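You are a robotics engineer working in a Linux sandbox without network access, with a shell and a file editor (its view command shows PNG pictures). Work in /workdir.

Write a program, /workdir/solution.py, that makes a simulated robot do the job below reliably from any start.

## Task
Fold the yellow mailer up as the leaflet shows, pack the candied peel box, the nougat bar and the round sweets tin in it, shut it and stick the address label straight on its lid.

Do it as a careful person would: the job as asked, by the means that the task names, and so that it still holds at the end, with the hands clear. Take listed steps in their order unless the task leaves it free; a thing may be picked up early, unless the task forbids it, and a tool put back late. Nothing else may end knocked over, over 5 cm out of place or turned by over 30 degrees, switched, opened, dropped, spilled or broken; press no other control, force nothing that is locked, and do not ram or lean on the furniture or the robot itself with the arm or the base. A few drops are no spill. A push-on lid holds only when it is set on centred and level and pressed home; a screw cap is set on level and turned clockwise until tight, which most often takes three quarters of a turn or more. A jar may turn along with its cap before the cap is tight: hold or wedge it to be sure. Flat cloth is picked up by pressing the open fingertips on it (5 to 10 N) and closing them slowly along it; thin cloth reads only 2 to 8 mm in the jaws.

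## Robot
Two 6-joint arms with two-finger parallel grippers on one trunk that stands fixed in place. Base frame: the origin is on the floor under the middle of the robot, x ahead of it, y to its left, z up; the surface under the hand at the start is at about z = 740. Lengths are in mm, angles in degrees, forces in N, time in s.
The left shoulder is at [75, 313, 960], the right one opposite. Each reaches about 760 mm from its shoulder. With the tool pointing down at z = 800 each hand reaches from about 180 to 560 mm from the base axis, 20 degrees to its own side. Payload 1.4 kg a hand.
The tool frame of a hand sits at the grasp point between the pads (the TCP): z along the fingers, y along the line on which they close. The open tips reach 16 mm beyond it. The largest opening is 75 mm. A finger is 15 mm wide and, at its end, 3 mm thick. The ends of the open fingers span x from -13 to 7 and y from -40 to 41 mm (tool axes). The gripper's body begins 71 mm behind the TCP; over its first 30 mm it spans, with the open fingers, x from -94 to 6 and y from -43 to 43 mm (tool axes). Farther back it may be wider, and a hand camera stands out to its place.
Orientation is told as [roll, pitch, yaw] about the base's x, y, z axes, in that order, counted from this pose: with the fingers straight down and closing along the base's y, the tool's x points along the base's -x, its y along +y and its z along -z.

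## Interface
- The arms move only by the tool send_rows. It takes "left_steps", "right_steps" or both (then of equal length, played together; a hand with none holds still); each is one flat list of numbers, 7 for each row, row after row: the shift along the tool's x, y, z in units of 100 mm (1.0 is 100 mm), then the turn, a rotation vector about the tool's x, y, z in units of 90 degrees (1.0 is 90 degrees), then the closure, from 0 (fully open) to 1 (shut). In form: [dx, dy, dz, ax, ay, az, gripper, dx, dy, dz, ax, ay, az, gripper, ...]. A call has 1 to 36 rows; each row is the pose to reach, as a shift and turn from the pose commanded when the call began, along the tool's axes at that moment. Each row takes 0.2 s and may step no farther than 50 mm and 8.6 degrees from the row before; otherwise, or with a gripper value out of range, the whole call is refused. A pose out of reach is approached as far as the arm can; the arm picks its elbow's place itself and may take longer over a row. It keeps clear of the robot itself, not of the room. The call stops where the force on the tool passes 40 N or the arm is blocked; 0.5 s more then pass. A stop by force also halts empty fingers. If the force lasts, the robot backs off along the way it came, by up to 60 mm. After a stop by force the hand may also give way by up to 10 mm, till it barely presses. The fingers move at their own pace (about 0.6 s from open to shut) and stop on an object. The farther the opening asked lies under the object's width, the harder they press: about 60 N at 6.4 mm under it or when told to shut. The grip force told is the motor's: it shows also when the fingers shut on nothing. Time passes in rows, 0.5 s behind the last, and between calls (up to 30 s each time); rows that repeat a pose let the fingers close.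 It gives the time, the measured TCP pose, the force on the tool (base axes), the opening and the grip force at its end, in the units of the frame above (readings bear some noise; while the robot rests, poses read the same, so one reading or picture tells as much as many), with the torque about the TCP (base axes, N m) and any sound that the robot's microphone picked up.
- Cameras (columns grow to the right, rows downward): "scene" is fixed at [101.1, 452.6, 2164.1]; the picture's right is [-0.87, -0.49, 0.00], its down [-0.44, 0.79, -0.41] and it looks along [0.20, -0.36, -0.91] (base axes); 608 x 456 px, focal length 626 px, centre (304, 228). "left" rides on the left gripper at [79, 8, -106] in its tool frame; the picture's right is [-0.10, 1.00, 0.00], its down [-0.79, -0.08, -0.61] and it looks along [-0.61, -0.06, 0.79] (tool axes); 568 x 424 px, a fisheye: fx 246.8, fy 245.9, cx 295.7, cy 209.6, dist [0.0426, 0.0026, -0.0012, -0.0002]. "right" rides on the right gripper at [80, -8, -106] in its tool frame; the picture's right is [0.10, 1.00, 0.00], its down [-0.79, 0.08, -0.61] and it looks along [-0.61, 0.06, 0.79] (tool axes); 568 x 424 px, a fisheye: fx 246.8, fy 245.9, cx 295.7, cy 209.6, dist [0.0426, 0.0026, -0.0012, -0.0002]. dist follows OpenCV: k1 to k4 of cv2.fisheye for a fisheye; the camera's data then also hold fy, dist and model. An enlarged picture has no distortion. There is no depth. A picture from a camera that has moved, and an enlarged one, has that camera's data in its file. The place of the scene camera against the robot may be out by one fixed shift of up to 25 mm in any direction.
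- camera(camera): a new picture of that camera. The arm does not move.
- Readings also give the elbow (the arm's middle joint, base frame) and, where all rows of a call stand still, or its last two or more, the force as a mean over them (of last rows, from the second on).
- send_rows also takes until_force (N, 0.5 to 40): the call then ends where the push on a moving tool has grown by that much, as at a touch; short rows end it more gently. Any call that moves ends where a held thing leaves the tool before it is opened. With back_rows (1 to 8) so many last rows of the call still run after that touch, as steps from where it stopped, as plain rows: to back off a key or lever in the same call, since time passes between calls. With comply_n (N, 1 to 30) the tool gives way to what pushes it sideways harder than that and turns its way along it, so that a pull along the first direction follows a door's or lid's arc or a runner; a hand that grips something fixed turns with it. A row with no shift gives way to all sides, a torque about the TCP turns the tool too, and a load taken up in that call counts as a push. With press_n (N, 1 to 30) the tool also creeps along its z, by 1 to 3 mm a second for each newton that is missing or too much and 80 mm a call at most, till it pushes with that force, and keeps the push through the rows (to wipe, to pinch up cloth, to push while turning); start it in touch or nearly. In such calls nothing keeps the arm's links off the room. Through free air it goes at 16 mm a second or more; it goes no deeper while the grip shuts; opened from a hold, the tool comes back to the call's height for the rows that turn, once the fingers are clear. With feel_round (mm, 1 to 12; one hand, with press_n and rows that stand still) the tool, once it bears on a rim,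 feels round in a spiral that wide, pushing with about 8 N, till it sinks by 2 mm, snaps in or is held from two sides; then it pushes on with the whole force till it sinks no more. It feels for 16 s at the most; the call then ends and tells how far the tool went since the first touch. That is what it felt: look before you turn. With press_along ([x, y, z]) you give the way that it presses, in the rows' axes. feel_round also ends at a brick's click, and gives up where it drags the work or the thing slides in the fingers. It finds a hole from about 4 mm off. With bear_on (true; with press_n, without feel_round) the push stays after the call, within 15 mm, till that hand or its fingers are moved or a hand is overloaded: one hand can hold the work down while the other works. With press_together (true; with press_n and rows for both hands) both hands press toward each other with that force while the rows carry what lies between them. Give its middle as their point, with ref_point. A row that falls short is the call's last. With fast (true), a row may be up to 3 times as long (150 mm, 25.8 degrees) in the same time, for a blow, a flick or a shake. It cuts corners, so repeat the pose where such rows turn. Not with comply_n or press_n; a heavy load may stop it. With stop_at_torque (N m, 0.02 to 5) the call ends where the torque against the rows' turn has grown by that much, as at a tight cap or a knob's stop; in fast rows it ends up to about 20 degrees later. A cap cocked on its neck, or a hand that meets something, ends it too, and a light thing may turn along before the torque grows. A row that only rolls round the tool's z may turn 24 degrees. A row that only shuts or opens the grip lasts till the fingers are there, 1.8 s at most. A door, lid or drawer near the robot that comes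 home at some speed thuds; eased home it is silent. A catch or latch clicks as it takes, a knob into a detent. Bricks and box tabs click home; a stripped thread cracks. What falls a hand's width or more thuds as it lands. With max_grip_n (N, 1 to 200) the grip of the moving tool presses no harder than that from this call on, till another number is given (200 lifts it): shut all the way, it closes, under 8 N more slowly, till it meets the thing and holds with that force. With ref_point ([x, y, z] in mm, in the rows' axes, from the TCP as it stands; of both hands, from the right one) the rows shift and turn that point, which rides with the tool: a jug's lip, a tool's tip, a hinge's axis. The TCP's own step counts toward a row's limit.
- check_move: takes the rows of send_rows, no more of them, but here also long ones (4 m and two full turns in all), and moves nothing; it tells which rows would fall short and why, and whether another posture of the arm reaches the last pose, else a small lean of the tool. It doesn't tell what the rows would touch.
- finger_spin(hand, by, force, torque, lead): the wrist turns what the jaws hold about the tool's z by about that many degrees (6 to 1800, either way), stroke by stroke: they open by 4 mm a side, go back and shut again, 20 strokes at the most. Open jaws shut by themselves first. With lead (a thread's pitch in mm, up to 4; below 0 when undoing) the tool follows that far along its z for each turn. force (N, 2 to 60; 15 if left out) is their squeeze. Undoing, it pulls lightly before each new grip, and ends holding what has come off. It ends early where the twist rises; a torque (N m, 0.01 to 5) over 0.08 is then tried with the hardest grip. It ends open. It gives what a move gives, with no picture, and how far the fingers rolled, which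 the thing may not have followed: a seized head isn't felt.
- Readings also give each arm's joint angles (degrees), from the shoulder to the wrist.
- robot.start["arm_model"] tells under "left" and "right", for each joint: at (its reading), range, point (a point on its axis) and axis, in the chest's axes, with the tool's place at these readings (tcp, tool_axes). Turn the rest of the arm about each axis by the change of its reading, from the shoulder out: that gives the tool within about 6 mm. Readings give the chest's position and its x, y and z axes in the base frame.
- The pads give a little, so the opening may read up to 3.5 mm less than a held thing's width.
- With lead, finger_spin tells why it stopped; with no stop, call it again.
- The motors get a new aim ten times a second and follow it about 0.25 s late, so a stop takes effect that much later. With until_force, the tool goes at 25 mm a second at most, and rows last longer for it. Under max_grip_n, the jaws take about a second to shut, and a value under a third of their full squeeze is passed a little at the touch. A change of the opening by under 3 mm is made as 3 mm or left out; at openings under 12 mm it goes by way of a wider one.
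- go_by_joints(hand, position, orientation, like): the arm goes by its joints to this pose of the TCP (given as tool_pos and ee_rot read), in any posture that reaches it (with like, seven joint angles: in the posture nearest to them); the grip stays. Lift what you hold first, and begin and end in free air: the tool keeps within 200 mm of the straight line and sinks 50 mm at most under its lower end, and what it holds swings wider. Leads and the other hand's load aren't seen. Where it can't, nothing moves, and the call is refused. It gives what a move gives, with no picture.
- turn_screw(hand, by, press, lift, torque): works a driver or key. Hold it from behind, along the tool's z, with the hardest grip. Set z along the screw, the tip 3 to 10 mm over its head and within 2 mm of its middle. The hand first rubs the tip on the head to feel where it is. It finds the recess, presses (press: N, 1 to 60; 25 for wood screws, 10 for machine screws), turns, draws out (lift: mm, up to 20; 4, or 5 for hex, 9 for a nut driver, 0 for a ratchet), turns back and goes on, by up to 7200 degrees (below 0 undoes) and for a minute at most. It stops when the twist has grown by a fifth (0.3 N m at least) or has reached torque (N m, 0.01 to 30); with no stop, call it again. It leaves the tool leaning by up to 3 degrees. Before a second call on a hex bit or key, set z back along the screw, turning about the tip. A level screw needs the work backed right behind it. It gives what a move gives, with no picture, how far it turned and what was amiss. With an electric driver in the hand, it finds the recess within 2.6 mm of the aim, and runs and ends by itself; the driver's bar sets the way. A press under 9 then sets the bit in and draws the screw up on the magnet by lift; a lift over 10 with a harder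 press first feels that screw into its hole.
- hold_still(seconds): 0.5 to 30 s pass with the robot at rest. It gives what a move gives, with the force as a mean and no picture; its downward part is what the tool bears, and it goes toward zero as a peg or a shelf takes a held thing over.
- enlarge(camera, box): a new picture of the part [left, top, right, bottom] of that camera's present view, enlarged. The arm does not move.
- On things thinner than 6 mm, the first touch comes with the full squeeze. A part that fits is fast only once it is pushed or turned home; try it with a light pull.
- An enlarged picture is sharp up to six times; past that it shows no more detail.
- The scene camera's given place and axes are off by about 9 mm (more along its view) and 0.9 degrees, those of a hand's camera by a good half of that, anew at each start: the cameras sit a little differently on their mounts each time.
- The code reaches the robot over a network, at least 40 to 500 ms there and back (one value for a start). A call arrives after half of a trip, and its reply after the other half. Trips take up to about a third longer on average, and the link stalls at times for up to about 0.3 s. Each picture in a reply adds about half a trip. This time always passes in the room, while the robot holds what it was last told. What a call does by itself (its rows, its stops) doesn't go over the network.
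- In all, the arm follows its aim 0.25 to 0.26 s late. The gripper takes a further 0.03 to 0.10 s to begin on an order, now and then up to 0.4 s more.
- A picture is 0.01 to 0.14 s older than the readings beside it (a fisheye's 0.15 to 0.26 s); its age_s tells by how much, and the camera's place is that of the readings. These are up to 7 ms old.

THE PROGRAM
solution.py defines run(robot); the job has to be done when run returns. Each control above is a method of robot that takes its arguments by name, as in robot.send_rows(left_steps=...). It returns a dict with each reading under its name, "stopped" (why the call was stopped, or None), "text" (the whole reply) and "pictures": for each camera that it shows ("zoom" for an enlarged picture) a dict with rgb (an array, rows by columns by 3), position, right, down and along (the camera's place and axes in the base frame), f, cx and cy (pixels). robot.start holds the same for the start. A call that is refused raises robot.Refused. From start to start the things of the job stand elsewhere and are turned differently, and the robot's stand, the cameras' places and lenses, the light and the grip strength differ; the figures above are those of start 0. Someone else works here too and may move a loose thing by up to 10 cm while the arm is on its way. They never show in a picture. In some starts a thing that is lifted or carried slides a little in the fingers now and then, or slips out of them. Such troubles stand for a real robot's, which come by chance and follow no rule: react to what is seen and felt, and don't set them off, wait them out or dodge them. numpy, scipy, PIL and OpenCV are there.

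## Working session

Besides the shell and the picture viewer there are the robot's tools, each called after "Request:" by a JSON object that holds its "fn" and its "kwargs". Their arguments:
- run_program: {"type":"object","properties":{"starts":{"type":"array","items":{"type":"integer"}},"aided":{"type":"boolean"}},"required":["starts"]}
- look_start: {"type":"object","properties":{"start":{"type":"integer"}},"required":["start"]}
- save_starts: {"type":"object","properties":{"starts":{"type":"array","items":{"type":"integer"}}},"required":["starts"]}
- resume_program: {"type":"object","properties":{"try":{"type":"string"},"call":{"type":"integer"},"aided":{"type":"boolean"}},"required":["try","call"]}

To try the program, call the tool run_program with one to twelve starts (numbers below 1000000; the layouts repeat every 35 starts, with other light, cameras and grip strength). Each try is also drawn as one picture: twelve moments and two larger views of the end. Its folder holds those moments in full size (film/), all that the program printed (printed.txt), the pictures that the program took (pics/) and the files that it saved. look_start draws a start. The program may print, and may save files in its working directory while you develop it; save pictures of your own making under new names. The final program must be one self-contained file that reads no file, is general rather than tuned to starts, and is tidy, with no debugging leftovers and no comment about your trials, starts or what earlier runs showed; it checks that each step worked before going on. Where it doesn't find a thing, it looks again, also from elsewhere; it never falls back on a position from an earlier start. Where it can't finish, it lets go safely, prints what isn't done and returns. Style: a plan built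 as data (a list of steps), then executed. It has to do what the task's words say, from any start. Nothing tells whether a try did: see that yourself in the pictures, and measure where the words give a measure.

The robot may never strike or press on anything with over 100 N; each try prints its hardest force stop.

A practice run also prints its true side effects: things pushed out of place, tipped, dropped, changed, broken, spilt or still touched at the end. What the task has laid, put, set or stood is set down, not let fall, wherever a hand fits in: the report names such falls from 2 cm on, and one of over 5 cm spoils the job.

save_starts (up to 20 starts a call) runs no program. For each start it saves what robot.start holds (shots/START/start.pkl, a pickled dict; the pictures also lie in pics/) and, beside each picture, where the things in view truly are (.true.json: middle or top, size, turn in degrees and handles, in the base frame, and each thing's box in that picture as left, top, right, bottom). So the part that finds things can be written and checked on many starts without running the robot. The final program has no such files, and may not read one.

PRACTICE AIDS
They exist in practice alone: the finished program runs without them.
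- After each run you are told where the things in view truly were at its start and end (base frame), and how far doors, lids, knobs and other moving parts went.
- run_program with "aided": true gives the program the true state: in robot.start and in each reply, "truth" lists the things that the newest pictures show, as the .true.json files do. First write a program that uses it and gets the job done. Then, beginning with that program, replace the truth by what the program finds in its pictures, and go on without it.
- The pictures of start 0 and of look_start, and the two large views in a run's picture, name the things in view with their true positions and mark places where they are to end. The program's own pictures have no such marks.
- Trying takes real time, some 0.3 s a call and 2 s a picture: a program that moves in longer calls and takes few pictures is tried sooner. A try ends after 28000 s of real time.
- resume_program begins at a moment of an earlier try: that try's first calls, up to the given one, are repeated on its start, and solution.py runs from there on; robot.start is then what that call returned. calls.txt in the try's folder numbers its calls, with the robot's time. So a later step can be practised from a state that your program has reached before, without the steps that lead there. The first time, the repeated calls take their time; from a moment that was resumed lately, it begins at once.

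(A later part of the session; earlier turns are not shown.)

Request:
{"fn": "run_program", "kwargs": {"starts": [36,39,43,52,53,54,49,51,35,37,40,44], "aided": true}}

```text
start 36: the program ran to its end; ended at 1309 s after 584 calls; force stops 0; side effects: none; picture: runs/073_start36/film.png
truly, at the start (base frame, mm): yellow mailer middle [364.0, -58.0, 741.0], turned -70.0 degrees; candied peel box middle [401.0, 362.0, 757.0], turned -128.0 degrees; yellow mailer inside top [368.0, -56.0, 743.0], turned -70.0 degrees; nougat bar middle [467.0, 317.0, 757.0], turned -121.0 degrees; round sweets tin middle [334.0, 407.0, 757.0], turned -124.0 degrees; address label middle [409.0, -397.0, 815.0], turned -105.0 degrees; yellow mailer front wall middle [279.0, -88.0, 741.0], turned to 0.0 degrees (shut 90.0, open 0.0); yellow mailer left front ear middle [243.0, 15.0, 741.0], turned to -0.0 degrees (shut 90.0, open 0.0); yellow mailer left outer wall middle [322.0, 60.0, 741.0], turned to -0.0 degrees (shut 90.0, open 0.0); yellow mailer right front ear middle [317.0, -190.0, 741.0], turned to -0.0 degrees (shut 90.0, open 0.0); yellow mailer left inner wall middle [295.0, 134.0, 741.0], turned to 0.0 degrees (shut 90.0, open 0.0); yellow mailer left wall top middle [308.0, 97.0, 741.0], turned to 0.0 degrees (shut 90.0, open 0.0); yellow mailer right outer wall middle [407.0, -175.0, 741.0], turned to -0.0 degrees (shut 90.0, open 0.0); yellow mailer back wall middle [449.0, -27.0, 741.0], turned to -0.0 degrees (shut 90.0, open 0.0); yellow mailer left back ear middle [411.0, 75.0, 741.0], turned to 0.0 degrees (shut 90.0, open 0.0); yellow mailer right wall top middle [420.0, -213.0, 741.0], turned to 0.0 degrees (shut 90.0, open 0.0)
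truly, at the end (base frame, mm): nougat bar middle [390.0, 29.0, 768.0], turned 90.0 degrees; address label middle [400.0, 5.0, 814.0], turned -89.0 degrees; label feeder middle [451.0, -408.0, 777.0], turned -105.0 degrees; order board middle [401.0, 362.0, 744.0], turned -124.0 degrees; yellow mailer left wall top middle [398.0, 108.0, 815.0], turned to 87.6 degrees (shut 90.0, open 0.0); yellow mailer left outer wall middle [398.0, 111.0, 778.0], turned to 89.6 degrees (shut 90.0, open 0.0)
truly, parts that move: yellow mailer front wall turns from 90 (shut) to 0 (open) degrees: 0 at the start, 0 to 138.8 on the way, 89.3 at the end; yellow mailer left front ear turns from 90 (shut) to 0 (open) degrees: -0 at the start, -5.6 to 160.6 on the way, 89.5 at the end; yellow mailer left outer wall turns from 90 (shut) to 0 (open) degrees: -0 at the start, -0 to 90.5 on the way, 89.6 at the end; yellow mailer right front ear turns from 90 (shut) to 0 (open) degrees: -0 at the start, -5.6 to 162.9 on the way, 89.7 at the end; yellow mailer left inner wall turns from 90 (shut) to 0 (open) degrees: 0 at the start, 0 to 132.9 on the way, 91.9 at the end; yellow mailer left wall top turns from 90 (shut) to 0 (open) degrees: 0 at the start, -2 to 90.5 on the way, 87.6 at the end; yellow mailer right outer wall turns from 90 (shut) to 0 (open) degrees: -0 at the start, -1.9 to 90.4 on the way, 89.6 at the end; yellow mailer back wall turns from 90 (shut) to 0 (open) degrees: -0 at the start, -0.2 to 138.1 on the way, 91 at the end
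all done

start 39: the program ran to its end; ended at 187 s after 108 calls; force stops 0; side effects: none; picture: runs/073_start39/film.png
truly, at the start (base frame, mm): yellow mailer middle [312.0, 138.0, 741.0], turned -106.0 degrees; candied peel box middle [298.0, 523.0, 757.0], turned -96.0 degrees; yellow mailer inside top [316.0, 137.0, 743.0], turned -106.0 degrees; nougat bar middle [378.0, 520.0, 757.0], turned -89.0 degrees; round sweets tin middle [219.0, 526.0, 757.0], turned -92.0 degrees; address label middle [332.0, -235.0, 815.0], turned -85.0 degrees; yellow mailer right outer wall middle [278.0, 18.0, 741.0], turned to -0.0 degrees (shut 90.0, open 0.0); yellow mailer right wall top middle [267.0, -20.0, 741.0], turned to 0.0 degrees (shut 90.0, open 0.0); yellow mailer right front ear middle [197.0, 58.0, 741.0], turned to -0.0 degrees (shut 90.0, open 0.0); yellow mailer right inner wall middle [256.0, -58.0, 741.0], turned to 0.0 degrees (shut 90.0, open 0.0); yellow mailer right back ear middle [368.0, 9.0, 741.0], turned to 0.0 degrees (shut 90.0, open 0.0); order board middle [298.0, 523.0, 744.0], turned -92.0 degrees; yellow mailer front wall middle [226.0, 163.0, 741.0], turned to 0.0 degrees (shut 90.0, open 0.0); yellow mailer back wall middle [400.0, 113.0, 741.0], turned to -0.0 degrees (shut 90.0, open 0.0); yellow mailer right lid wing middle [456.0, -11.0, 741.0], turned to 0.0 degrees (shut 90.0, open 0.0); yellow mailer lid middle [485.0, 89.0, 741.0], turned to -0.0 degrees (shut 90.0, open 0.0)
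truly, at the end (base frame, mm): yellow mailer middle [312.0, 138.0, 741.0], turned -106.0 degrees; yellow mailer inside top [316.0, 137.0, 743.0], turned -106.0 degrees; nougat bar middle [378.0, 520.0, 757.0], turned -89.0 degrees; round sweets tin middle [219.0, 526.0, 757.0], turned -92.0 degrees; address label middle [332.0, -235.0, 815.0], turned -85.0 degrees; order board middle [298.0, 523.0, 744.0], turned -92.0 degrees; yellow mailer left inner wall middle [369.0, 335.0, 741.0], turned to 0.0 degrees (shut 90.0, open 0.0); yellow mailer left front ear middle [257.0, 268.0, 741.0], turned to -0.0 degrees (shut 90.0, open 0.0); yellow mailer left wall top middle [358.0, 297.0, 741.0], turned to 0.0 degrees (shut 90.0, open 0.0); yellow mailer left outer wall middle [347.0, 259.0, 741.0], turned to -0.0 degrees (shut 90.0, open 0.0); label feeder middle [375.0, -231.0, 777.0], turned -85.0 degrees; yellow mailer front wall middle [226.0, 163.0, 741.0], turned to 0.0 degrees (shut 90.0, open 0.0); yellow mailer left back ear middle [428.0, 219.0, 741.0], turned to 0.0 degrees (shut 90.0, open 0.0)
truly, parts that move: yellow mailer right outer wall turns from 90 (shut) to 0 (open) degrees: -0 at the start, -0 to -0 on the way, -0 at the end; yellow mailer right wall top turns from 90 (shut) to 0 (open) degrees: 0 at the start, 0 to 0 on the way, 0 at the end; yellow mailer right front ear turns from 90 (shut) to 0 (open) degrees: -0 at the start, -0 to -0 on the way, -0 at the end; yellow mailer right inner wall turns from 90 (shut) to 0 (open) degrees: 0 at the start, 0 to 0 on the way, 0 at the end; yellow mailer right back ear turns from 90 (shut) to 0 (open) degrees: 0 at the start, 0 to 0 on the way, 0 at the end; yellow mailer front wall turns from 90 (shut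) to 0 (open) degrees: 0 at the start, 0 to 0 on the way, 0 at the end; yellow mailer back wall turns from 90 (shut) to 0 (open) degrees: -0 at the start, -0 to -0 on the way, -0 at the end; yellow mailer right lid wing turns from 90 (shut) to 0 (open) degrees: 0 at the start, 0 to 0 on the way, 0 at the end
stopped 0 Trouble('it did not work in 4 tries')

start 43: the program ran to its end; ended at 347 s after 159 calls; force stops 0; side effects: none; picture: runs/073_start43/film.png
truly, at the start (base frame, mm): yellow mailer middle [415.0, -6.0, 741.0], turned -105.0 degrees; candied peel box middle [537.0, 341.0, 757.0], turned -136.0 degrees; yellow mailer inside top [419.0, -8.0, 743.0], turned -105.0 degrees; nougat bar middle [596.0, 287.0, 757.0], turned -129.0 degrees; round sweets tin middle [478.0, 394.0, 757.0], turned -132.0 degrees; address label middle [448.0, -450.0, 815.0], turned -55.0 degrees; label feeder middle [483.0, -425.0, 777.0], turned -55.0 degrees; yellow mailer right inner wall middle [361.0, -203.0, 741.0], turned to 0.0 degrees (shut 90.0, open 0.0); yellow mailer right wall top middle [371.0, -165.0, 741.0], turned to 0.0 degrees (shut 90.0, open 0.0); yellow mailer right outer wall middle [382.0, -127.0, 741.0], turned to -0.0 degrees (shut 90.0, open 0.0); order board middle [537.0, 341.0, 744.0], turned -132.0 degrees; yellow mailer right front ear middle [300.0, -88.0, 741.0], turned to -0.0 degrees (shut 90.0, open 0.0); yellow mailer right back ear middle [472.0, -135.0, 741.0], turned to 0.0 degrees (shut 90.0, open 0.0)
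truly, at the end (base frame, mm): yellow mailer middle [377.0, -61.0, 742.0], turned -92.0 degrees; candied peel box middle [537.0, 341.0, 757.0], turned -136.0 degrees; yellow mailer inside top [381.0, -61.0, 743.0], turned -92.0 degrees; nougat bar middle [596.0, 287.0, 757.0], turned -129.0 degrees; round sweets tin middle [478.0, 394.0, 757.0], turned -132.0 degrees; address label middle [448.0, -450.0, 815.0], turned -55.0 degrees; label feeder middle [483.0, -425.0, 777.0], turned -55.0 degrees; yellow mailer right inner wall middle [372.0, -243.0, 775.0], turned to 61.0 degrees (shut 90.0, open 0.0); yellow mailer right wall top middle [373.0, -226.0, 742.0], turned to 6.1 degrees (shut 90.0, open 0.0); yellow mailer right front ear middle [285.0, -167.0, 742.0], turned to 0.1 degrees (shut 90.0, open 0.0); order board middle [537.0, 341.0, 744.0], turned -132.0 degrees; yellow mailer right outer wall middle [374.0, -186.0, 742.0], turned to -0.0 degrees (shut 90.0, open 0.0); yellow mailer left inner wall middle [383.0, 141.0, 753.0], turned to 19.1 degrees (shut 90.0, open 0.0); yellow mailer left wall top middle [382.0, 104.0, 742.0], turned to -0.2 degrees (shut 90.0, open 0.0)
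truly, parts that move: yellow mailer right inner wall turns from 90 (shut) to 0 (open) degrees: 0 at the start, 0 to 106.9 on the way, 61 at the end; yellow mailer right wall top turns from 90 (shut) to 0 (open) degrees: 0 at the start, -0.4 to 21.6 on the way, 6.1 at the end; yellow mailer right outer wall turns from 90 (shut) to 0 (open) degrees: -0 at the start, -0.3 to -0 on the way, -0 at the end; yellow mailer right front ear turns from 90 (shut) to 0 (open) degrees: -0 at the start, -0 to 0.1 on the way, 0.1 at the end; yellow mailer right back ear turns from 90 (shut) to 0 (open) degrees: 0 at the start, 0 to 0.1 on the way, 0.1 at the end; yellow mailer left inner wall turns from 90 (shut) to 0 (open) degrees: 0 at the start, 0 to 40.6 on the way, 19.1 at the end; yellow mailer left front ear turns from 90 (shut) to 0 (open) degrees: -0 at the start, -0 to -0 on the way, 0 at the end; yellow mailer left outer wall turns from 90 (shut) to 0 (open) degrees: -0 at the start, -0 to 0.1 on the way, 0 at the end
stopped 3 Trouble('it did not work in 4 tries')

start 52: the program ran to its end; ended at 1103 s after 560 calls; force stops 0; side effects: none; picture: runs/073_start52/film.png
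truly, at the start (base frame, mm): yellow mailer middle [339.0, 13.0, 741.0], turned -68.0 degrees; candied peel box middle [353.0, 367.0, 757.0], turned -109.0 degrees; yellow mailer inside top [343.0, 14.0, 743.0], turned -68.0 degrees; nougat bar middle [430.0, 346.0, 757.0], turned -102.0 degrees; round sweets tin middle [275.0, 388.0, 757.0], turned -105.0 degrees; address label middle [287.0, -336.0, 815.0], turned -120.0 degrees; yellow mailer left inner wall middle [263.0, 202.0, 741.0], turned to 0.0 degrees (shut 90.0, open 0.0); order board middle [353.0, 367.0, 744.0], turned -105.0 degrees; yellow mailer front wall middle [255.0, -21.0, 741.0], turned to 0.0 degrees (shut 90.0, open 0.0); yellow mailer left wall top middle [278.0, 166.0, 741.0], turned to 0.0 degrees (shut 90.0, open 0.0); yellow mailer right front ear middle [297.0, -121.0, 741.0], turned to -0.0 degrees (shut 90.0, open 0.0); yellow mailer left outer wall middle [293.0, 129.0, 741.0], turned to -0.0 degrees (shut 90.0, open 0.0); yellow mailer left front ear middle [216.0, 81.0, 741.0], turned to -0.0 degrees (shut 90.0, open 0.0); yellow mailer right outer wall middle [386.0, -103.0, 741.0], turned to -0.0 degrees (shut 90.0, open 0.0); yellow mailer left back ear middle [381.0, 147.0, 741.0], turned to 0.0 degrees (shut 90.0, open 0.0); yellow mailer right wall top middle [400.0, -140.0, 741.0], turned to 0.0 degrees (shut 90.0, open 0.0)
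truly, at the end (base frame, mm): yellow mailer middle [391.0, 21.0, 741.0], turned -89.0 degrees; nougat bar middle [386.0, 20.0, 768.0], turned 91.0 degrees; address label middle [395.0, 4.0, 814.0], turned -88.0 degrees; label feeder middle [324.0, -357.0, 777.0], turned -120.0 degrees; order board middle [353.0, 367.0, 744.0], turned -105.0 degrees; yellow mailer left wall top middle [389.0, 106.0, 815.0], turned to 88.7 degrees (shut 90.0, open 0.0); yellow mailer left front ear middle [359.0, 106.0, 777.0], turned to 89.5 degrees (shut 90.0, open 0.0); yellow mailer left outer wall middle [389.0, 110.0, 778.0], turned to 89.6 degrees (shut 90.0, open 0.0)
truly, parts that move: yellow mailer left inner wall turns from 90 (shut) to 0 (open) degrees: 0 at the start, -0.1 to 130.5 on the way, 90.7 at the end; yellow mailer front wall turns from 90 (shut) to 0 (open) degrees: 0 at the start, 0 to 139.7 on the way, 89.3 at the end; yellow mailer left wall top turns from 90 (shut) to 0 (open) degrees: 0 at the start, -0.4 to 90.6 on the way, 88.7 at the end; yellow mailer right front ear turns from 90 (shut) to 0 (open) degrees: -0 at the start, -6.7 to 162.9 on the way, 89.6 at the end; yellow mailer left outer wall turns from 90 (shut) to 0 (open) degrees: -0 at the start, -0 to 90.9 on the way, 89.6 at the end; yellow mailer left front ear turns from 90 (shut) to 0 (open) degrees: -0 at the start, -6.7 to 167.7 on the way, 89.5 at the end; yellow mailer right outer wall turns from 90 (shut) to 0 (open) degrees: -0 at the start, -0.1 to 90.4 on the way, 89.6 at the end; yellow mailer left back ear turns from 90 (shut) to 0 (open) degrees: 0 at the start, -5.4 to 143.9 on the way, 89.5 at the end
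all done

start 53: the program ran to its end; ended at 1065 s after 524 calls; force stops 0; side effects: none; picture: runs/073_start53/film.png
truly, at the start (base frame, mm): yellow mailer middle [387.0, -3.0, 741.0], turned -113.0 degrees; candied peel box middle [334.0, 364.0, 757.0], turned 102.0 degrees; yellow mailer inside top [390.0, -5.0, 743.0], turned -113.0 degrees; nougat bar middle [257.0, 342.0, 757.0], turned 109.0 degrees; round sweets tin middle [411.0, 386.0, 757.0], turned 106.0 degrees; address label middle [371.0, -424.0, 815.0], turned -82.0 degrees; yellow mailer right outer wall middle [337.0, -118.0, 741.0], turned to -0.0 degrees (shut 90.0, open 0.0); yellow mailer right wall top middle [321.0, -155.0, 741.0], turned to 0.0 degrees (shut 90.0, open 0.0); yellow mailer right front ear middle [262.0, -68.0, 741.0], turned to -0.0 degrees (shut 90.0, open 0.0); yellow mailer right inner wall middle [306.0, -191.0, 741.0], turned to 0.0 degrees (shut 90.0, open 0.0); yellow mailer right back ear middle [425.0, -139.0, 741.0], turned to 0.0 degrees (shut 90.0, open 0.0); yellow mailer front wall middle [304.0, 32.0, 741.0], turned to 0.0 degrees (shut 90.0, open 0.0); yellow mailer back wall middle [470.0, -39.0, 741.0], turned to -0.0 degrees (shut 90.0, open 0.0); yellow mailer right lid wing middle [510.0, -170.0, 741.0], turned to 0.0 degrees (shut 90.0, open 0.0); order board middle [334.0, 364.0, 744.0], turned 106.0 degrees; yellow mailer left front ear middle [348.0, 132.0, 741.0], turned to -0.0 degrees (shut 90.0, open 0.0)
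truly, at the end (base frame, mm): nougat bar middle [424.0, 24.0, 768.0], turned 115.0 degrees; address label middle [440.0, 7.0, 814.0], turned -67.0 degrees; label feeder middle [413.0, -418.0, 777.0], turned -82.0 degrees; order board middle [334.0, 364.0, 744.0], turned 106.0 degrees; yellow mailer left wall top middle [395.0, 101.0, 815.0], turned to 88.8 degrees (shut 90.0, open 0.0); yellow mailer left outer wall middle [394.0, 104.0, 778.0], turned to 89.6 degrees (shut 90.0, open 0.0)
truly, parts that move: yellow mailer right outer wall turns from 90 (shut) to 0 (open) degrees: -0 at the start, -0 to 90.4 on the way, 89.6 at the end; yellow mailer right wall top turns from 90 (shut) to 0 (open) degrees: 0 at the start, -0.3 to 90.2 on the way, 89.9 at the end; yellow mailer right front ear turns from 90 (shut) to 0 (open) degrees: -0 at the start, -6.7 to 163 on the way, 89.6 at the end; yellow mailer right inner wall turns from 90 (shut) to 0 (open) degrees: 0 at the start, 0 to 133.7 on the way, 89.5 at the end; yellow mailer right back ear turns from 90 (shut) to 0 (open) degrees: 0 at the start, -7.1 to 155.9 on the way, 89.5 at the end; yellow mailer front wall turns from 90 (shut) to 0 (open) degrees: 0 at the start, 0 to 139.6 on the way, 89.3 at the end; yellow mailer back wall turns from 90 (shut) to 0 (open) degrees: -0 at the start, -0 to 139.7 on the way, 91 at the end; yellow mailer right lid wing turns from 90 (shut) to 0 (open) degrees: 0 at the start, -1.8 to 152.6 on the way, 89.2 at the end
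all done

start 54: the program ran to its end; ended at 1101 s after 562 calls; force stops 2, the hardest at 49 N; side effects: none; picture: runs/073_start54/film.png
truly, at the start (base frame, mm): yellow mailer middle [382.0, -4.0, 741.0], turned -62.0 degrees; candied peel box middle [371.0, 425.0, 757.0], turned 115.0 degrees; yellow mailer inside top [386.0, -3.0, 743.0], turned -62.0 degrees; nougat bar middle [301.0, 386.0, 757.0], turned 122.0 degrees; round sweets tin middle [441.0, 464.0, 757.0], turned 119.0 degrees; address label middle [437.0, -338.0, 815.0], turned -95.0 degrees; yellow mailer front wall middle [302.0, -46.0, 741.0], turned to 0.0 degrees (shut 90.0, open 0.0); yellow mailer left front ear middle [253.0, 51.0, 741.0], turned to -0.0 degrees (shut 90.0, open 0.0); order board middle [371.0, 425.0, 744.0], turned 119.0 degrees; yellow mailer left outer wall middle [324.0, 106.0, 741.0], turned to -0.0 degrees (shut 90.0, open 0.0); yellow mailer left wall top middle [306.0, 142.0, 741.0], turned to 0.0 degrees (shut 90.0, open 0.0); yellow mailer right front ear middle [354.0, -142.0, 741.0], turned to -0.0 degrees (shut 90.0, open 0.0); yellow mailer left inner wall middle [288.0, 177.0, 741.0], turned to 0.0 degrees (shut 90.0, open 0.0); yellow mailer back wall middle [463.0, 38.0, 741.0], turned to -0.0 degrees (shut 90.0, open 0.0); yellow mailer right outer wall middle [440.0, -115.0, 741.0], turned to -0.0 degrees (shut 90.0, open 0.0); yellow mailer left back ear middle [411.0, 133.0, 741.0], turned to 0.0 degrees (shut 90.0, open 0.0)
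truly, at the end (base frame, mm): yellow mailer middle [384.0, 21.0, 741.0], turned -89.0 degrees; nougat bar middle [374.0, 31.0, 768.0], turned 92.0 degrees; address label middle [392.0, -1.0, 814.0], turned -90.0 degrees; order board middle [371.0, 425.0, 744.0], turned 119.0 degrees; label feeder middle [480.0, -342.0, 777.0], turned -95.0 degrees; yellow mailer left wall top middle [382.0, 106.0, 815.0], turned to 88.3 degrees (shut 90.0, open 0.0); yellow mailer left outer wall middle [382.0, 110.0, 778.0], turned to 89.6 degrees (shut 90.0, open 0.0); yellow mailer right wall top middle [386.0, -64.0, 815.0], turned to 89.3 degrees (shut 90.0, open 0.0)
truly, parts that move: yellow mailer front wall turns from 90 (shut) to 0 (open) degrees: 0 at the start, 0 to 139.1 on the way, 89.3 at the end; yellow mailer left front ear turns from 90 (shut) to 0 (open) degrees: -0 at the start, -6.1 to 165.8 on the way, 89.5 at the end; yellow mailer left outer wall turns from 90 (shut) to 0 (open) degrees: -0 at the start, -0 to 90.4 on the way, 89.6 at the end; yellow mailer left wall top turns from 90 (shut) to 0 (open) degrees: 0 at the start, -0.4 to 90.4 on the way, 88.3 at the end; yellow mailer right front ear turns from 90 (shut) to 0 (open) degrees: -0 at the start, -6.1 to 162.3 on the way, 89.6 at the end; yellow mailer left inner wall turns from 90 (shut) to 0 (open) degrees: 0 at the start, 0 to 132.4 on the way, 91.1 at the end; yellow mailer back wall turns from 90 (shut) to 0 (open) degrees: -0 at the start, -0 to 139.7 on the way, 91 at the end; yellow mailer right outer wall turns from 90 (shut) to 0 (open) degrees: -0 at the start, -0 to 90.4 on the way, 89.6 at the end
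all done

start 49: the program ran to its end; ended at 780 s after 382 calls; force stops 0; side effects: none; picture: runs/073_start49/film.png
truly, at the start (base frame, mm): yellow mailer middle [435.0, -54.0, 741.0], turned -87.0 degrees; candied peel box middle [536.0, 330.0, 757.0], turned -19.0 degrees; yellow mailer inside top [439.0, -54.0, 743.0], turned -87.0 degrees; nougat bar middle [556.0, 408.0, 757.0], turned -12.0 degrees; round sweets tin middle [516.0, 253.0, 757.0], turned -15.0 degrees; address label middle [438.0, -421.0, 815.0], turned -90.0 degrees; label feeder middle [481.0, -421.0, 777.0], turned -90.0 degrees; yellow mailer right inner wall middle [446.0, -258.0, 741.0], turned to 0.0 degrees (shut 90.0, open 0.0); yellow mailer right wall top middle [444.0, -219.0, 741.0], turned to 0.0 degrees (shut 90.0, open 0.0); yellow mailer right front ear middle [352.0, -168.0, 741.0], turned to -0.0 degrees (shut 90.0, open 0.0); yellow mailer right outer wall middle [442.0, -179.0, 741.0], turned to -0.0 degrees (shut 90.0, open 0.0); order board middle [536.0, 330.0, 744.0], turned -15.0 degrees; yellow mailer right back ear middle [530.0, -158.0, 741.0], turned to 0.0 degrees (shut 90.0, open 0.0); blue t-shirt middle [741.0, -400.0, 776.0], its own corners (two of the hem, then the upper outer ends) [[662.0, -405.0, 745.0], [734.0, -397.0, 745.0], [790.0, -499.0, 745.0], [686.0, -323.0, 745.0]], the middle of its top edge [825.0, -423.0, 749.0], 20% lying open; t-shirt basket middle [738.0, -410.0, 775.0], turned -90.0 degrees
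truly, at the end (base frame, mm): yellow mailer middle [414.0, 15.0, 741.0], turned -90.0 degrees; candied peel box middle [536.0, 330.0, 757.0], turned -19.0 degrees; yellow mailer inside top [418.0, 15.0, 743.0], turned -90.0 degrees; nougat bar middle [556.0, 408.0, 757.0], turned -12.0 degrees; round sweets tin middle [516.0, 253.0, 757.0], turned -15.0 degrees; address label middle [438.0, -421.0, 815.0], turned -90.0 degrees; label feeder middle [481.0, -421.0, 777.0], turned -90.0 degrees; order board middle [536.0, 330.0, 744.0], turned -15.0 degrees; yellow mailer right wall top middle [414.0, -120.0, 802.0], turned to 39.8 degrees (shut 90.0, open 0.0); yellow mailer left lid wing middle [464.0, 119.0, 866.0], turned to 0.8 degrees (shut 90.0, open 0.0); yellow mailer left wall top middle [414.0, 100.0, 814.0], turned to 90.9 degrees (shut 90.0, open 0.0); yellow mailer left front ear middle [382.0, 100.0, 777.0], turned to 89.5 degrees (shut 90.0, open 0.0); yellow mailer right inner wall middle [414.0, -85.0, 813.0], turned to 75.8 degrees (shut 90.0, open 0.0)
truly, parts that move: yellow mailer right inner wall turns from 90 (shut) to 0 (open) degrees: 0 at the start, -0.1 to 137.9 on the way, 75.8 at the end; yellow mailer right wall top turns from 90 (shut) to 0 (open) degrees: 0 at the start, -9 to 73.4 on the way, 39.8 at the end; yellow mailer right front ear turns from 90 (shut) to 0 (open) degrees: -0 at the start, -6.4 to 163.4 on the way, 87.4 at the end; yellow mailer right outer wall turns from 90 (shut) to 0 (open) degrees: -0 at the start, -0 to 90.4 on the way, 88.4 at the end; yellow mailer right back ear turns from 90 (shut) to 0 (open) degrees: 0 at the start, -1 to 167.1 on the way, 89.4 at the end; yellow mailer left inner wall turns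 from 90 (shut) to 0 (open) degrees: 0 at the start, 0 to 127 on the way, 88.5 at the end; yellow mailer left front ear turns from 90 (shut) to 0 (open) degrees: -0 at the start, -6.4 to 172 on the way, 89.5 at the end; yellow mailer front wall turns from 90 (shut) to 0 (open) degrees: 0 at the start, 0 to 139.3 on the way, 87.8 at the end
stopped 16 Trouble('the tabs of a side wall did not click into the base')

start 51: the program ran to its end; ended at 777 s after 390 calls; force stops 1, the hardest at 40 N; side effects: none; picture: runs/073_start51/film.png
truly, at the start (base frame, mm): yellow mailer middle [357.0, 28.0, 741.0], turned -124.0 degrees; candied peel box middle [391.0, 392.0, 757.0], turned -80.0 degrees; yellow mailer inside top [361.0, 26.0, 743.0], turned -124.0 degrees; nougat bar middle [469.0, 412.0, 757.0], turned -73.0 degrees; round sweets tin middle [313.0, 373.0, 757.0], turned -76.0 degrees; address label middle [276.0, -376.0, 815.0], turned -100.0 degrees; label feeder middle [319.0, -384.0, 777.0], turned -100.0 degrees; yellow mailer left front ear middle [344.0, 168.0, 741.0], turned to -0.0 degrees (shut 90.0, open 0.0); order board middle [391.0, 392.0, 744.0], turned -76.0 degrees; yellow mailer right inner wall middle [243.0, -142.0, 741.0], turned to 0.0 degrees (shut 90.0, open 0.0); yellow mailer right lid wing middle [448.0, -158.0, 741.0], turned to 0.0 degrees (shut 90.0, open 0.0); yellow mailer front wall middle [282.0, 78.0, 741.0], turned to 0.0 degrees (shut 90.0, open 0.0); yellow mailer left wall top middle [449.0, 165.0, 741.0], turned to 0.0 degrees (shut 90.0, open 0.0); yellow mailer left inner wall middle [471.0, 197.0, 741.0], turned to 0.0 degrees (shut 90.0, open 0.0); yellow mailer left outer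 wall middle [427.0, 132.0, 741.0], turned to -0.0 degrees (shut 90.0, open 0.0); yellow mailer right wall top middle [265.0, -109.0, 741.0], turned to 0.0 degrees (shut 90.0, open 0.0)
truly, at the end (base frame, mm): yellow mailer middle [396.0, 15.0, 741.0], turned -89.0 degrees; candied peel box middle [391.0, 392.0, 757.0], turned -80.0 degrees; yellow mailer inside top [400.0, 16.0, 743.0], turned -89.0 degrees; nougat bar middle [469.0, 412.0, 757.0], turned -73.0 degrees; round sweets tin middle [389.0, -20.0, 751.0], turned -12.0 degrees; address label middle [276.0, -376.0, 815.0], turned -100.0 degrees; label feeder middle [319.0, -384.0, 777.0], turned -100.0 degrees; order board middle [391.0, 392.0, 744.0], turned -76.0 degrees; yellow mailer left lid wing middle [451.0, 120.0, 866.0], turned to 1.2 degrees (shut 90.0, open 0.0); yellow mailer left wall top middle [395.0, 101.0, 815.0], turned to 89.5 degrees (shut 90.0, open 0.0); yellow mailer left outer wall middle [395.0, 104.0, 778.0], turned to 89.6 degrees (shut 90.0, open 0.0); yellow mailer left inner wall middle [395.0, 97.0, 779.0], turned to 90.0 degrees (shut 90.0, open 0.0)
truly, parts that move: yellow mailer left front ear turns from 90 (shut) to 0 (open) degrees: -0 at the start, -6.7 to 161 on the way, 89.5 at the end; yellow mailer right inner wall turns from 90 (shut) to 0 (open) degrees: 0 at the start, 0 to 131.7 on the way, 89.7 at the end; yellow mailer right lid wing turns from 90 (shut) to 0 (open) degrees: 0 at the start, 0 to 0 on the way, 0 at the end; yellow mailer front wall turns from 90 (shut) to 0 (open) degrees: 0 at the start, 0 to 139.8 on the way, 89.1 at the end; yellow mailer left wall top turns from 90 (shut) to 0 (open) degrees: 0 at the start, -0.3 to 91.4 on the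 way, 89.5 at the end; yellow mailer left inner wall turns from 90 (shut) to 0 (open) degrees: 0 at the start, 0 to 132.4 on the way, 90 at the end; yellow mailer left outer wall turns from 90 (shut) to 0 (open) degrees: -0 at the start, -0 to 90.4 on the way, 89.6 at the end; yellow mailer right wall top turns from 90 (shut) to 0 (open) degrees: 0 at the start, -0.4 to 90.7 on the way, 89.7 at the end
stopped 17 Trouble('the round sweets tin is not to be seen')

start 35: the program ran to its end; ended at 1233 s after 543 calls; force stops 0; side effects: none; picture: runs/073_start35/film.png
truly, at the start (base frame, mm): yellow mailer middle [423.0, -44.0, 741.0], turned -100.0 degrees; candied peel box middle [534.0, 341.0, 757.0], turned -175.0 degrees; yellow mailer inside top [427.0, -44.0, 743.0], turned -100.0 degrees; nougat bar middle [547.0, 262.0, 757.0], turned -168.0 degrees; round sweets tin middle [522.0, 420.0, 757.0], turned -171.0 degrees; address label middle [373.0, -462.0, 815.0], turned -88.0 degrees; yellow mailer right front ear middle [316.0, -135.0, 741.0], turned to -0.0 degrees (shut 90.0, open 0.0); yellow mailer front wall middle [334.0, -27.0, 741.0], turned to 0.0 degrees (shut 90.0, open 0.0); yellow mailer right outer wall middle [400.0, -167.0, 741.0], turned to -0.0 degrees (shut 90.0, open 0.0); yellow mailer right wall top middle [393.0, -206.0, 741.0], turned to 0.0 degrees (shut 90.0, open 0.0); yellow mailer right inner wall middle [386.0, -244.0, 741.0], turned to 0.0 degrees (shut 90.0, open 0.0); yellow mailer left front ear middle [355.0, 80.0, 741.0], turned to -0.0 degrees (shut 90.0, open 0.0); yellow mailer right back ear middle [491.0, -167.0, 741.0], turned to 0.0 degrees (shut 90.0, open 0.0); yellow mailer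 back wall middle [512.0, -60.0, 741.0], turned to -0.0 degrees (shut 90.0, open 0.0); yellow mailer left outer wall middle [445.0, 79.0, 741.0], turned to -0.0 degrees (shut 90.0, open 0.0); yellow mailer left wall top middle [453.0, 118.0, 741.0], turned to 0.0 degrees (shut 90.0, open 0.0)
truly, at the end (base frame, mm): nougat bar middle [413.0, 15.0, 768.0], turned 114.0 degrees; address label middle [428.0, -6.0, 814.0], turned -66.0 degrees; label feeder middle [416.0, -460.0, 777.0], turned -88.0 degrees; order board middle [535.0, 341.0, 744.0], turned -171.0 degrees; yellow mailer left wall top middle [384.0, 91.0, 815.0], turned to 84.8 degrees (shut 90.0, open 0.0); yellow mailer left outer wall middle [383.0, 95.0, 778.0], turned to 89.6 degrees (shut 90.0, open 0.0)
truly, parts that move: yellow mailer right front ear turns from 90 (shut) to 0 (open) degrees: -0 at the start, -2.8 to 163.1 on the way, 89.6 at the end; yellow mailer front wall turns from 90 (shut) to 0 (open) degrees: 0 at the start, 0 to 136.8 on the way, 89.3 at the end; yellow mailer right outer wall turns from 90 (shut) to 0 (open) degrees: -0 at the start, -0 to 90.4 on the way, 89.6 at the end; yellow mailer right wall top turns from 90 (shut) to 0 (open) degrees: 0 at the start, -0.2 to 89.8 on the way, 89.4 at the end; yellow mailer right inner wall turns from 90 (shut) to 0 (open) degrees: 0 at the start, 0 to 136.1 on the way, 90 at the end; yellow mailer left front ear turns from 90 (shut) to 0 (open) degrees: -0 at the start, -2.8 to 158.8 on the way, 89.5 at the end; yellow mailer right back ear turns from 90 (shut) to 0 (open) degrees: 0 at the start, -9.8 to 161.1 on the way, 89.5 at the end; yellow mailer back wall turns from 90 (shut) to 0 (open) degrees: -0 at the start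, -0 to 140.9 on the way, 91 at the end
all done

start 37: the program ran to its end; ended at 1062 s after 546 calls; force stops 0; side effects: none; picture: runs/073_start37/film.png
truly, at the start (base frame, mm): yellow mailer middle [426.0, -100.0, 741.0], turned -74.0 degrees; candied peel box middle [516.0, 342.0, 757.0], turned -22.0 degrees; yellow mailer inside top [430.0, -99.0, 743.0], turned -74.0 degrees; nougat bar middle [540.0, 419.0, 757.0], turned -15.0 degrees; round sweets tin middle [492.0, 266.0, 757.0], turned -18.0 degrees; address label middle [364.0, -429.0, 815.0], turned -81.0 degrees; yellow mailer left inner wall middle [370.0, 96.0, 741.0], turned to 0.0 degrees (shut 90.0, open 0.0); yellow mailer front wall middle [339.0, -125.0, 741.0], turned to 0.0 degrees (shut 90.0, open 0.0); yellow mailer left wall top middle [380.0, 58.0, 741.0], turned to 0.0 degrees (shut 90.0, open 0.0); yellow mailer left front ear middle [310.0, -20.0, 741.0], turned to -0.0 degrees (shut 90.0, open 0.0); yellow mailer left outer wall middle [391.0, 20.0, 741.0], turned to -0.0 degrees (shut 90.0, open 0.0); yellow mailer right front ear middle [371.0, -229.0, 741.0], turned to -0.0 degrees (shut 90.0, open 0.0); yellow mailer right outer wall middle [461.0, -220.0, 741.0], turned to -0.0 degrees (shut 90.0, open 0.0); yellow mailer left back ear middle [481.0, 29.0, 741.0], turned to 0.0 degrees (shut 90.0, open 0.0); yellow mailer back wall middle [513.0, -75.0, 741.0], turned to -0.0 degrees (shut 90.0, open 0.0); yellow mailer right wall top middle [472.0, -258.0, 741.0], turned to 0.0 degrees (shut 90.0, open 0.0)
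truly, at the end (base frame, mm): yellow mailer middle [395.0, -5.0, 741.0], turned -67.0 degrees; nougat bar middle [385.0, -2.0, 768.0], turned -67.0 degrees; address label middle [403.0, -22.0, 814.0], turned -68.0 degrees; label feeder middle [406.0, -422.0, 777.0], turned -81.0 degrees; order board middle [516.0, 342.0, 744.0], turned -18.0 degrees; yellow mailer left wall top middle [362.0, 74.0, 815.0], turned to 89.0 degrees (shut 90.0, open 0.0)
truly, parts that move: yellow mailer left inner wall turns from 90 (shut) to 0 (open) degrees: 0 at the start, 0 to 117.3 on the way, 90.4 at the end; yellow mailer front wall turns from 90 (shut) to 0 (open) degrees: 0 at the start, 0 to 138.7 on the way, 89.3 at the end; yellow mailer left wall top turns from 90 (shut) to 0 (open) degrees: 0 at the start, -0.3 to 91.5 on the way, 89 at the end; yellow mailer left front ear turns from 90 (shut) to 0 (open) degrees: -0 at the start, -5.5 to 168.2 on the way, 89.6 at the end; yellow mailer left outer wall turns from 90 (shut) to 0 (open) degrees: -0 at the start, -0 to 91.3 on the way, 89.6 at the end; yellow mailer right front ear turns from 90 (shut) to 0 (open) degrees: -0 at the start, -5.5 to 162 on the way, 89.8 at the end; yellow mailer right outer wall turns from 90 (shut) to 0 (open) degrees: -0 at the start, -0.1 to 90.4 on the way, 89.6 at the end; yellow mailer left back ear turns from 90 (shut) to 0 (open) degrees: 0 at the start, -9.4 to 147.6 on the way, 89.5 at the end
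all done

start 40: the program ran to its end; ended at 1315 s after 601 calls; force stops 1, the hardest at 40 N; side effects: none; picture: runs/073_start40/film.png
truly, at the start (base frame, mm): yellow mailer middle [391.0, 70.0, 741.0], turned -109.0 degrees; candied peel box middle [471.0, 428.0, 757.0], turned -22.0 degrees; yellow mailer inside top [395.0, 69.0, 743.0], turned -109.0 degrees; nougat bar middle [496.0, 504.0, 757.0], turned -15.0 degrees; round sweets tin middle [445.0, 352.0, 757.0], turned -18.0 degrees; address label middle [383.0, -334.0, 815.0], turned -84.0 degrees; label feeder middle [425.0, -329.0, 777.0], turned -84.0 degrees; order board middle [471.0, 428.0, 744.0], turned -18.0 degrees; yellow mailer left inner wall middle [459.0, 262.0, 741.0], turned to 0.0 degrees (shut 90.0, open 0.0); yellow mailer left front ear middle [343.0, 202.0, 741.0], turned to -0.0 degrees (shut 90.0, open 0.0); yellow mailer left wall top middle [446.0, 225.0, 741.0], turned to 0.0 degrees (shut 90.0, open 0.0); yellow mailer left outer wall middle [432.0, 188.0, 741.0], turned to -0.0 degrees (shut 90.0, open 0.0); yellow mailer right inner wall middle [323.0, -123.0, 741.0], turned to 0.0 degrees (shut 90.0, open 0.0); yellow mailer front wall middle [306.0, 100.0, 741.0], turned to 0.0 degrees (shut 90.0, open 0.0); yellow mailer left back ear middle [511.0, 143.0, 741.0], turned to 0.0 degrees (shut 90.0, open 0.0); yellow mailer right wall top middle [336.0, -86.0, 741.0], turned to 0.0 degrees (shut 90.0, open 0.0)
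truly, at the end (base frame, mm): yellow mailer middle [415.0, 9.0, 741.0], turned -66.0 degrees; yellow mailer inside top [419.0, 11.0, 743.0], turned -66.0 degrees; nougat bar middle [405.0, 9.0, 768.0], turned -67.0 degrees; address label middle [423.0, -10.0, 814.0], turned -66.0 degrees; label feeder middle [425.0, -329.0, 777.0], turned -83.0 degrees; order board middle [471.0, 428.0, 744.0], turned -19.0 degrees; yellow mailer left wall top middle [381.0, 88.0, 815.0], turned to 86.4 degrees (shut 90.0, open 0.0); yellow mailer left outer wall middle [380.0, 91.0, 778.0], turned to 89.6 degrees (shut 90.0, open 0.0)
truly, parts that move: yellow mailer left inner wall turns from 90 (shut) to 0 (open) degrees: 0 at the start, 0 to 133.3 on the way, 93 at the end; yellow mailer left front ear turns from 90 (shut) to 0 (open) degrees: -0 at the start, -3.7 to 164.8 on the way, 89.6 at the end; yellow mailer left wall top turns from 90 (shut) to 0 (open) degrees: 0 at the start, -0.3 to 88.5 on the way, 86.4 at the end; yellow mailer left outer wall turns from 90 (shut) to 0 (open) degrees: -0 at the start, -0 to 90.4 on the way, 89.6 at the end; yellow mailer right inner wall turns from 90 (shut) to 0 (open) degrees: 0 at the start, 0 to 133.9 on the way, 86.5 at the end; yellow mailer front wall turns from 90 (shut) to 0 (open) degrees: 0 at the start, 0 to 137.5 on the way, 89.3 at the end; yellow mailer left back ear turns from 90 (shut) to 0 (open) degrees: 0 at the start, -1 to 146.2 on the way, 89.5 at the end; yellow mailer right wall top turns from 90 (shut) to 0 (open) degrees: 0 at the start, -0.4 to 94.1 on the way, 92.9 at the end
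all done

start 44: the program ran to its end; ended at 1124 s after 556 calls; force stops 0; side effects: none; picture: runs/073_start44/film.png
truly, at the start (base frame, mm): yellow mailer middle [435.0, 34.0, 741.0], turned -84.0 degrees; candied peel box middle [438.0, 418.0, 757.0], turned -110.0 degrees; yellow mailer inside top [439.0, 34.0, 743.0], turned -84.0 degrees; nougat bar middle [515.0, 396.0, 757.0], turned -103.0 degrees; round sweets tin middle [361.0, 440.0, 757.0], turned -106.0 degrees; address label middle [381.0, -294.0, 815.0], turned -79.0 degrees; label feeder middle [423.0, -286.0, 777.0], turned -79.0 degrees; order board middle [438.0, 418.0, 744.0], turned -106.0 degrees; yellow mailer right inner wall middle [458.0, -169.0, 741.0], turned to 0.0 degrees (shut 90.0, open 0.0); yellow mailer right wall top middle [453.0, -130.0, 741.0], turned to 0.0 degrees (shut 90.0, open 0.0); yellow mailer right front ear middle [359.0, -85.0, 741.0], turned to -0.0 degrees (shut 90.0, open 0.0); yellow mailer right outer wall middle [449.0, -90.0, 741.0], turned to -0.0 degrees (shut 90.0, open 0.0); yellow mailer left inner wall middle [412.0, 237.0, 741.0], turned to 0.0 degrees (shut 90.0, open 0.0)
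truly, at the end (base frame, mm): yellow mailer middle [409.0, 3.0, 741.0], turned -67.0 degrees; nougat bar middle [401.0, 5.0, 768.0], turned 114.0 degrees; address label middle [417.0, -14.0, 814.0], turned -68.0 degrees; order board middle [438.0, 418.0, 744.0], turned -106.0 degrees; label feeder middle [423.0, -286.0, 777.0], turned -79.0 degrees; yellow mailer left wall top middle [375.0, 81.0, 815.0], turned to 87.5 degrees (shut 90.0, open 0.0); yellow mailer left outer wall middle [374.0, 84.0, 778.0], turned to 89.6 degrees (shut 90.0, open 0.0)
truly, parts that move: yellow mailer right inner wall turns from 90 (shut) to 0 (open) degrees: 0 at the start, 0 to 134.1 on the way, 90 at the end; yellow mailer right wall top turns from 90 (shut) to 0 (open) degrees: 0 at the start, -0.4 to 90 on the way, 89.4 at the end; yellow mailer right front ear turns from 90 (shut) to 0 (open) degrees: -0 at the start, -5.6 to 163.9 on the way, 89.6 at the end; yellow mailer right outer wall turns from 90 (shut) to 0 (open) degrees: -0 at the start, -0.1 to 90.4 on the way, 89.6 at the end; yellow mailer left inner wall turns from 90 (shut) to 0 (open) degrees: 0 at the start, 0 to 131.9 on the way, 91.9 at the end; yellow mailer left wall top turns from 90 (shut) to 0 (open) degrees: 0 at the start, -0.4 to 89.9 on the way, 87.5 at the end; yellow mailer left front ear turns from 90 (shut) to 0 (open) degrees: -0 at the start, -5.6 to 161.4 on the way, 89.6 at the end; yellow mailer left outer wall turns from 90 (shut) to 0 (open) degrees: -0 at the start, -0 to 90.4 on the way, 89.6 at the end
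all done
```

```bash
cd /workdir; grep -h "^survey\|^misfit" runs/073_start*/log.txt | cut -c1-130; echo; grep -v "^  \(  \|File\)" runs/073_start43/log.txt | tail -34 | cut -c1-170
```

```text
survey 0.3716267943382263 292 293 0.1015155034307611 15
misfit [2.8 1.5 0.6 2.4 1.4 1.7 1.5 1.6 1.1 0.3 1.4 2.1 1.1 1.  2.4] 2
survey 0.3407175838947296 287 285 0.4880048734569584 12
misfit [3.4 0.4 0.8 1.6 1.3 1.3 1.9 2.  1.6 1.3 1.5 1.3] 2
survey 0.35558247566223145 287 285 0.3022644106685277 13
misfit [ 2.   1.1  1.2  0.9  0.9  1.3  2.4  2.3  1.   1.4  0.4  1.1 73.8] 2
survey 0.3700120449066162 288 289 0.22498314454026058 7
survey 0.3738994598388672 289 288 0.18875029698358503 7
survey 0.3744572103023529 290 287 0.162188124430088 7
survey 0.3745933175086975 288 289 0.20908589039459002 7
survey 0.36581486463546753 276 273 0.33675771004402577 13
misfit [1.7 2.6 1.5 2.7 1.3 2.4 2.4 1.  0.3 1.3 1.  0.9 0.9] 2
survey 0.3645489513874054 280 282 0.14759357454835254 16
misfit [1.7 1.2 0.7 2.9 1.7 1.2 1.6 2.1 0.4 1.8 1.4 2.4 2.2 1.4 1.  2.9] 2
survey 0.3512197434902191 276 273 0.15479830819589324 14
misfit [1.9 1.  0.5 1.7 2.7 1.8 1.2 2.6 1.3 1.  1.7 0.7 0.7 2.1] 2
survey 0.3729475736618042 285 283 0.11870563252620059 14
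misfit [0.5 1.3 1.3 0.5 1.1 1.5 1.3 1.3 0.4 1.5 1.4 1.3 0.8 2.8] 2
survey 0.17896266281604767 146 146 0.4627088297225441 14
misfit [2.8 0.7 1.1 1.9 1.2 0.4 3.  2.7 0.7 1.1 2.3 0.4 3.3 1.4] 2
survey 0.38364776968955994 284 285 0.3003048130136108 12
misfit [3.3 1.2 1.6 1.3 0.8 2.1 3.8 0.9 1.3 2.2 1.3 1.3] 2
survey 0.35983967781066895 281 287 0.4605930259152444 13
misfit [3.  1.2 1.6 4.6 1.9 1.4 3.5 1.7 1.5 2.1 0.9 1.4 1.5] 2
survey 0.37234246730804443 288 289 0.25767354200669956 14
misfit [3.1 0.9 0.9 1.5 1.9 1.7 0.8 3.7 2.2 1.8 3.4 1.2 1.3 3.5] 2

86 lag l:(-141,-54,1) e(2,4,1) L(-1,-1) w0.4 f2 r:(144,58,1) e(0,0,1) L(0,-0) w0.0 f7 | box=375,-47,-93,t0 lI=19 
87 slid l:(-141,-54,1) e(2,4,0) L(-1,-1) w0.4 f4 r:(144,56,1) e(0,-2,0) L(0,0) w0.0 f3 | box=375,-47,-93,t0 lI=19 
90 SEE 0.97 x=384 y=-31 yaw=-91 | box=374,-47,-93,t0 lI=19
94 down r:(192,-3,4) e(0,-3,2) L(2,1) w74.9 f15 | box=374,-47,-93,t0 
95 shut r:(167,-3,6) e(-2,-3,3) L(3,1) w69.3 f20 | box=374,-49,-93,t0 
97 top 45 r:(173,-5,10) e(4,-5,7) L(-46,1) w54.7 f19 | box=375,-48,-93,t0 rI=48 
101 SEE 0.97 x=384 y=-32 yaw=-91 rI=33 | box=375,-48,-93,t0 lI=19 rI=24
FAILED raise_flap
102 SEE 0.96 x=384 y=-32 yaw=-91 | box=375,-48,-93,t0 lI=19 rI=24
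108 down r:(191,-1,3) e(-1,-1,1) L(2,1) w74.9 f14 | box=375,-48,-93,t0 rI=22 
109 shut r:(166,-1,6) e(-2,-1,3) L(3,1) w66.1 f20 | box=374,-50,-93,t0 rI=22 
111 top 45 r:(166,-1,4) e(-2,-1,1) L(-45,1) w58.0 f18 | box=374,-50,-93,t0 rI=76 
115 SEE 0.96 x=384 y=-34 yaw=-91 rI=12 | box=374,-50,-93,t0 lI=19 rI=42
FAILED raise_flap
116 SEE 0.96 x=384 y=-34 yaw=-91 | box=374,-50,-93,t0 lI=19 rI=42
122 down r:(190,0,4) e(-2,-0,2) L(2,0) w74.9 f12 | box=374,-50,-93,t0 rI=41 
123 shut r:(164,0,6) e(-4,-0,3) L(3,0) w56.0 f17 | box=373,-57,-92,t0 rI=40 
124 top 10 r:(154,1,1) e(-14,1,-2) L(-8,0) w2.9 f13 | box=374,-71,-93,t0 rI=89 rT=7.4 
128 SEE 0.96 x=385 y=-49 yaw=-92 rI=7 | box=375,-65,-93,t0 lI=19 rI=48
FAILED raise_flap
129 SEE 0.96 x=385 y=-49 yaw=-92 | box=375,-65,-93,t0 lI=19 rI=48
133 pressed l:(-149,61,1) e(-6,3,1) L(0,-1) w0.4 f7 r:(153,-68,0) e(10,-10,0) L(-2,2) w0.0 f9 | box=375,-65,-93,t0 lI=19 rI=48 
134 lag l:(-130,68,1) e(13,10,1) L(-2,-3) w0.2 f6 r:(152,-64,1) e(9,-6,1) L(-2,1) w0.0 f9 | box=378,-56,-93,t0 lI=19 rI=48 
135 slid l:(-139,56,1) e(4,-2,0) L(-0,0) w0.4 f4 r:(147,-58,1) e(4,-0,0) L(-1,0) w0.0 f2 | box=373,-49,-90,t0 lI=19 rI=48 
138 SEE 0.96 x=382 y=-33 yaw=-89 | box=372,-49,-90,t0 lI=19 rI=48
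144 down r:(190,2,3) e(-2,2,1) L(2,-0) w74.3 f13 | box=372,-49,-90,t0 rI=45 
145 shut r:(165,3,6) e(-3,3,3) L(3,-0) w62.1 f19 | box=372,-54,-90,t0 rI=45 
147 top 45 r:(153,5,-15) e(-16,5,-18) L(-41,-0) w2.7 f12 | box=377,-61,-92,t0 rI=107 rT=22 
151 SEE 0.96 x=387 y=-45 yaw=-90 rI=-14 | box=377,-61,-92,t0 lI=19 rI=61 rT=6.1
FAILED raise_flap
FAILED 3 Traceback (most recent call last):
ctl.Trouble: it did not work in 4 tries

== stopped call 151 t=336.1 box=377,-61,-92,t0 lI=19 rI=61 rT=6.1
```

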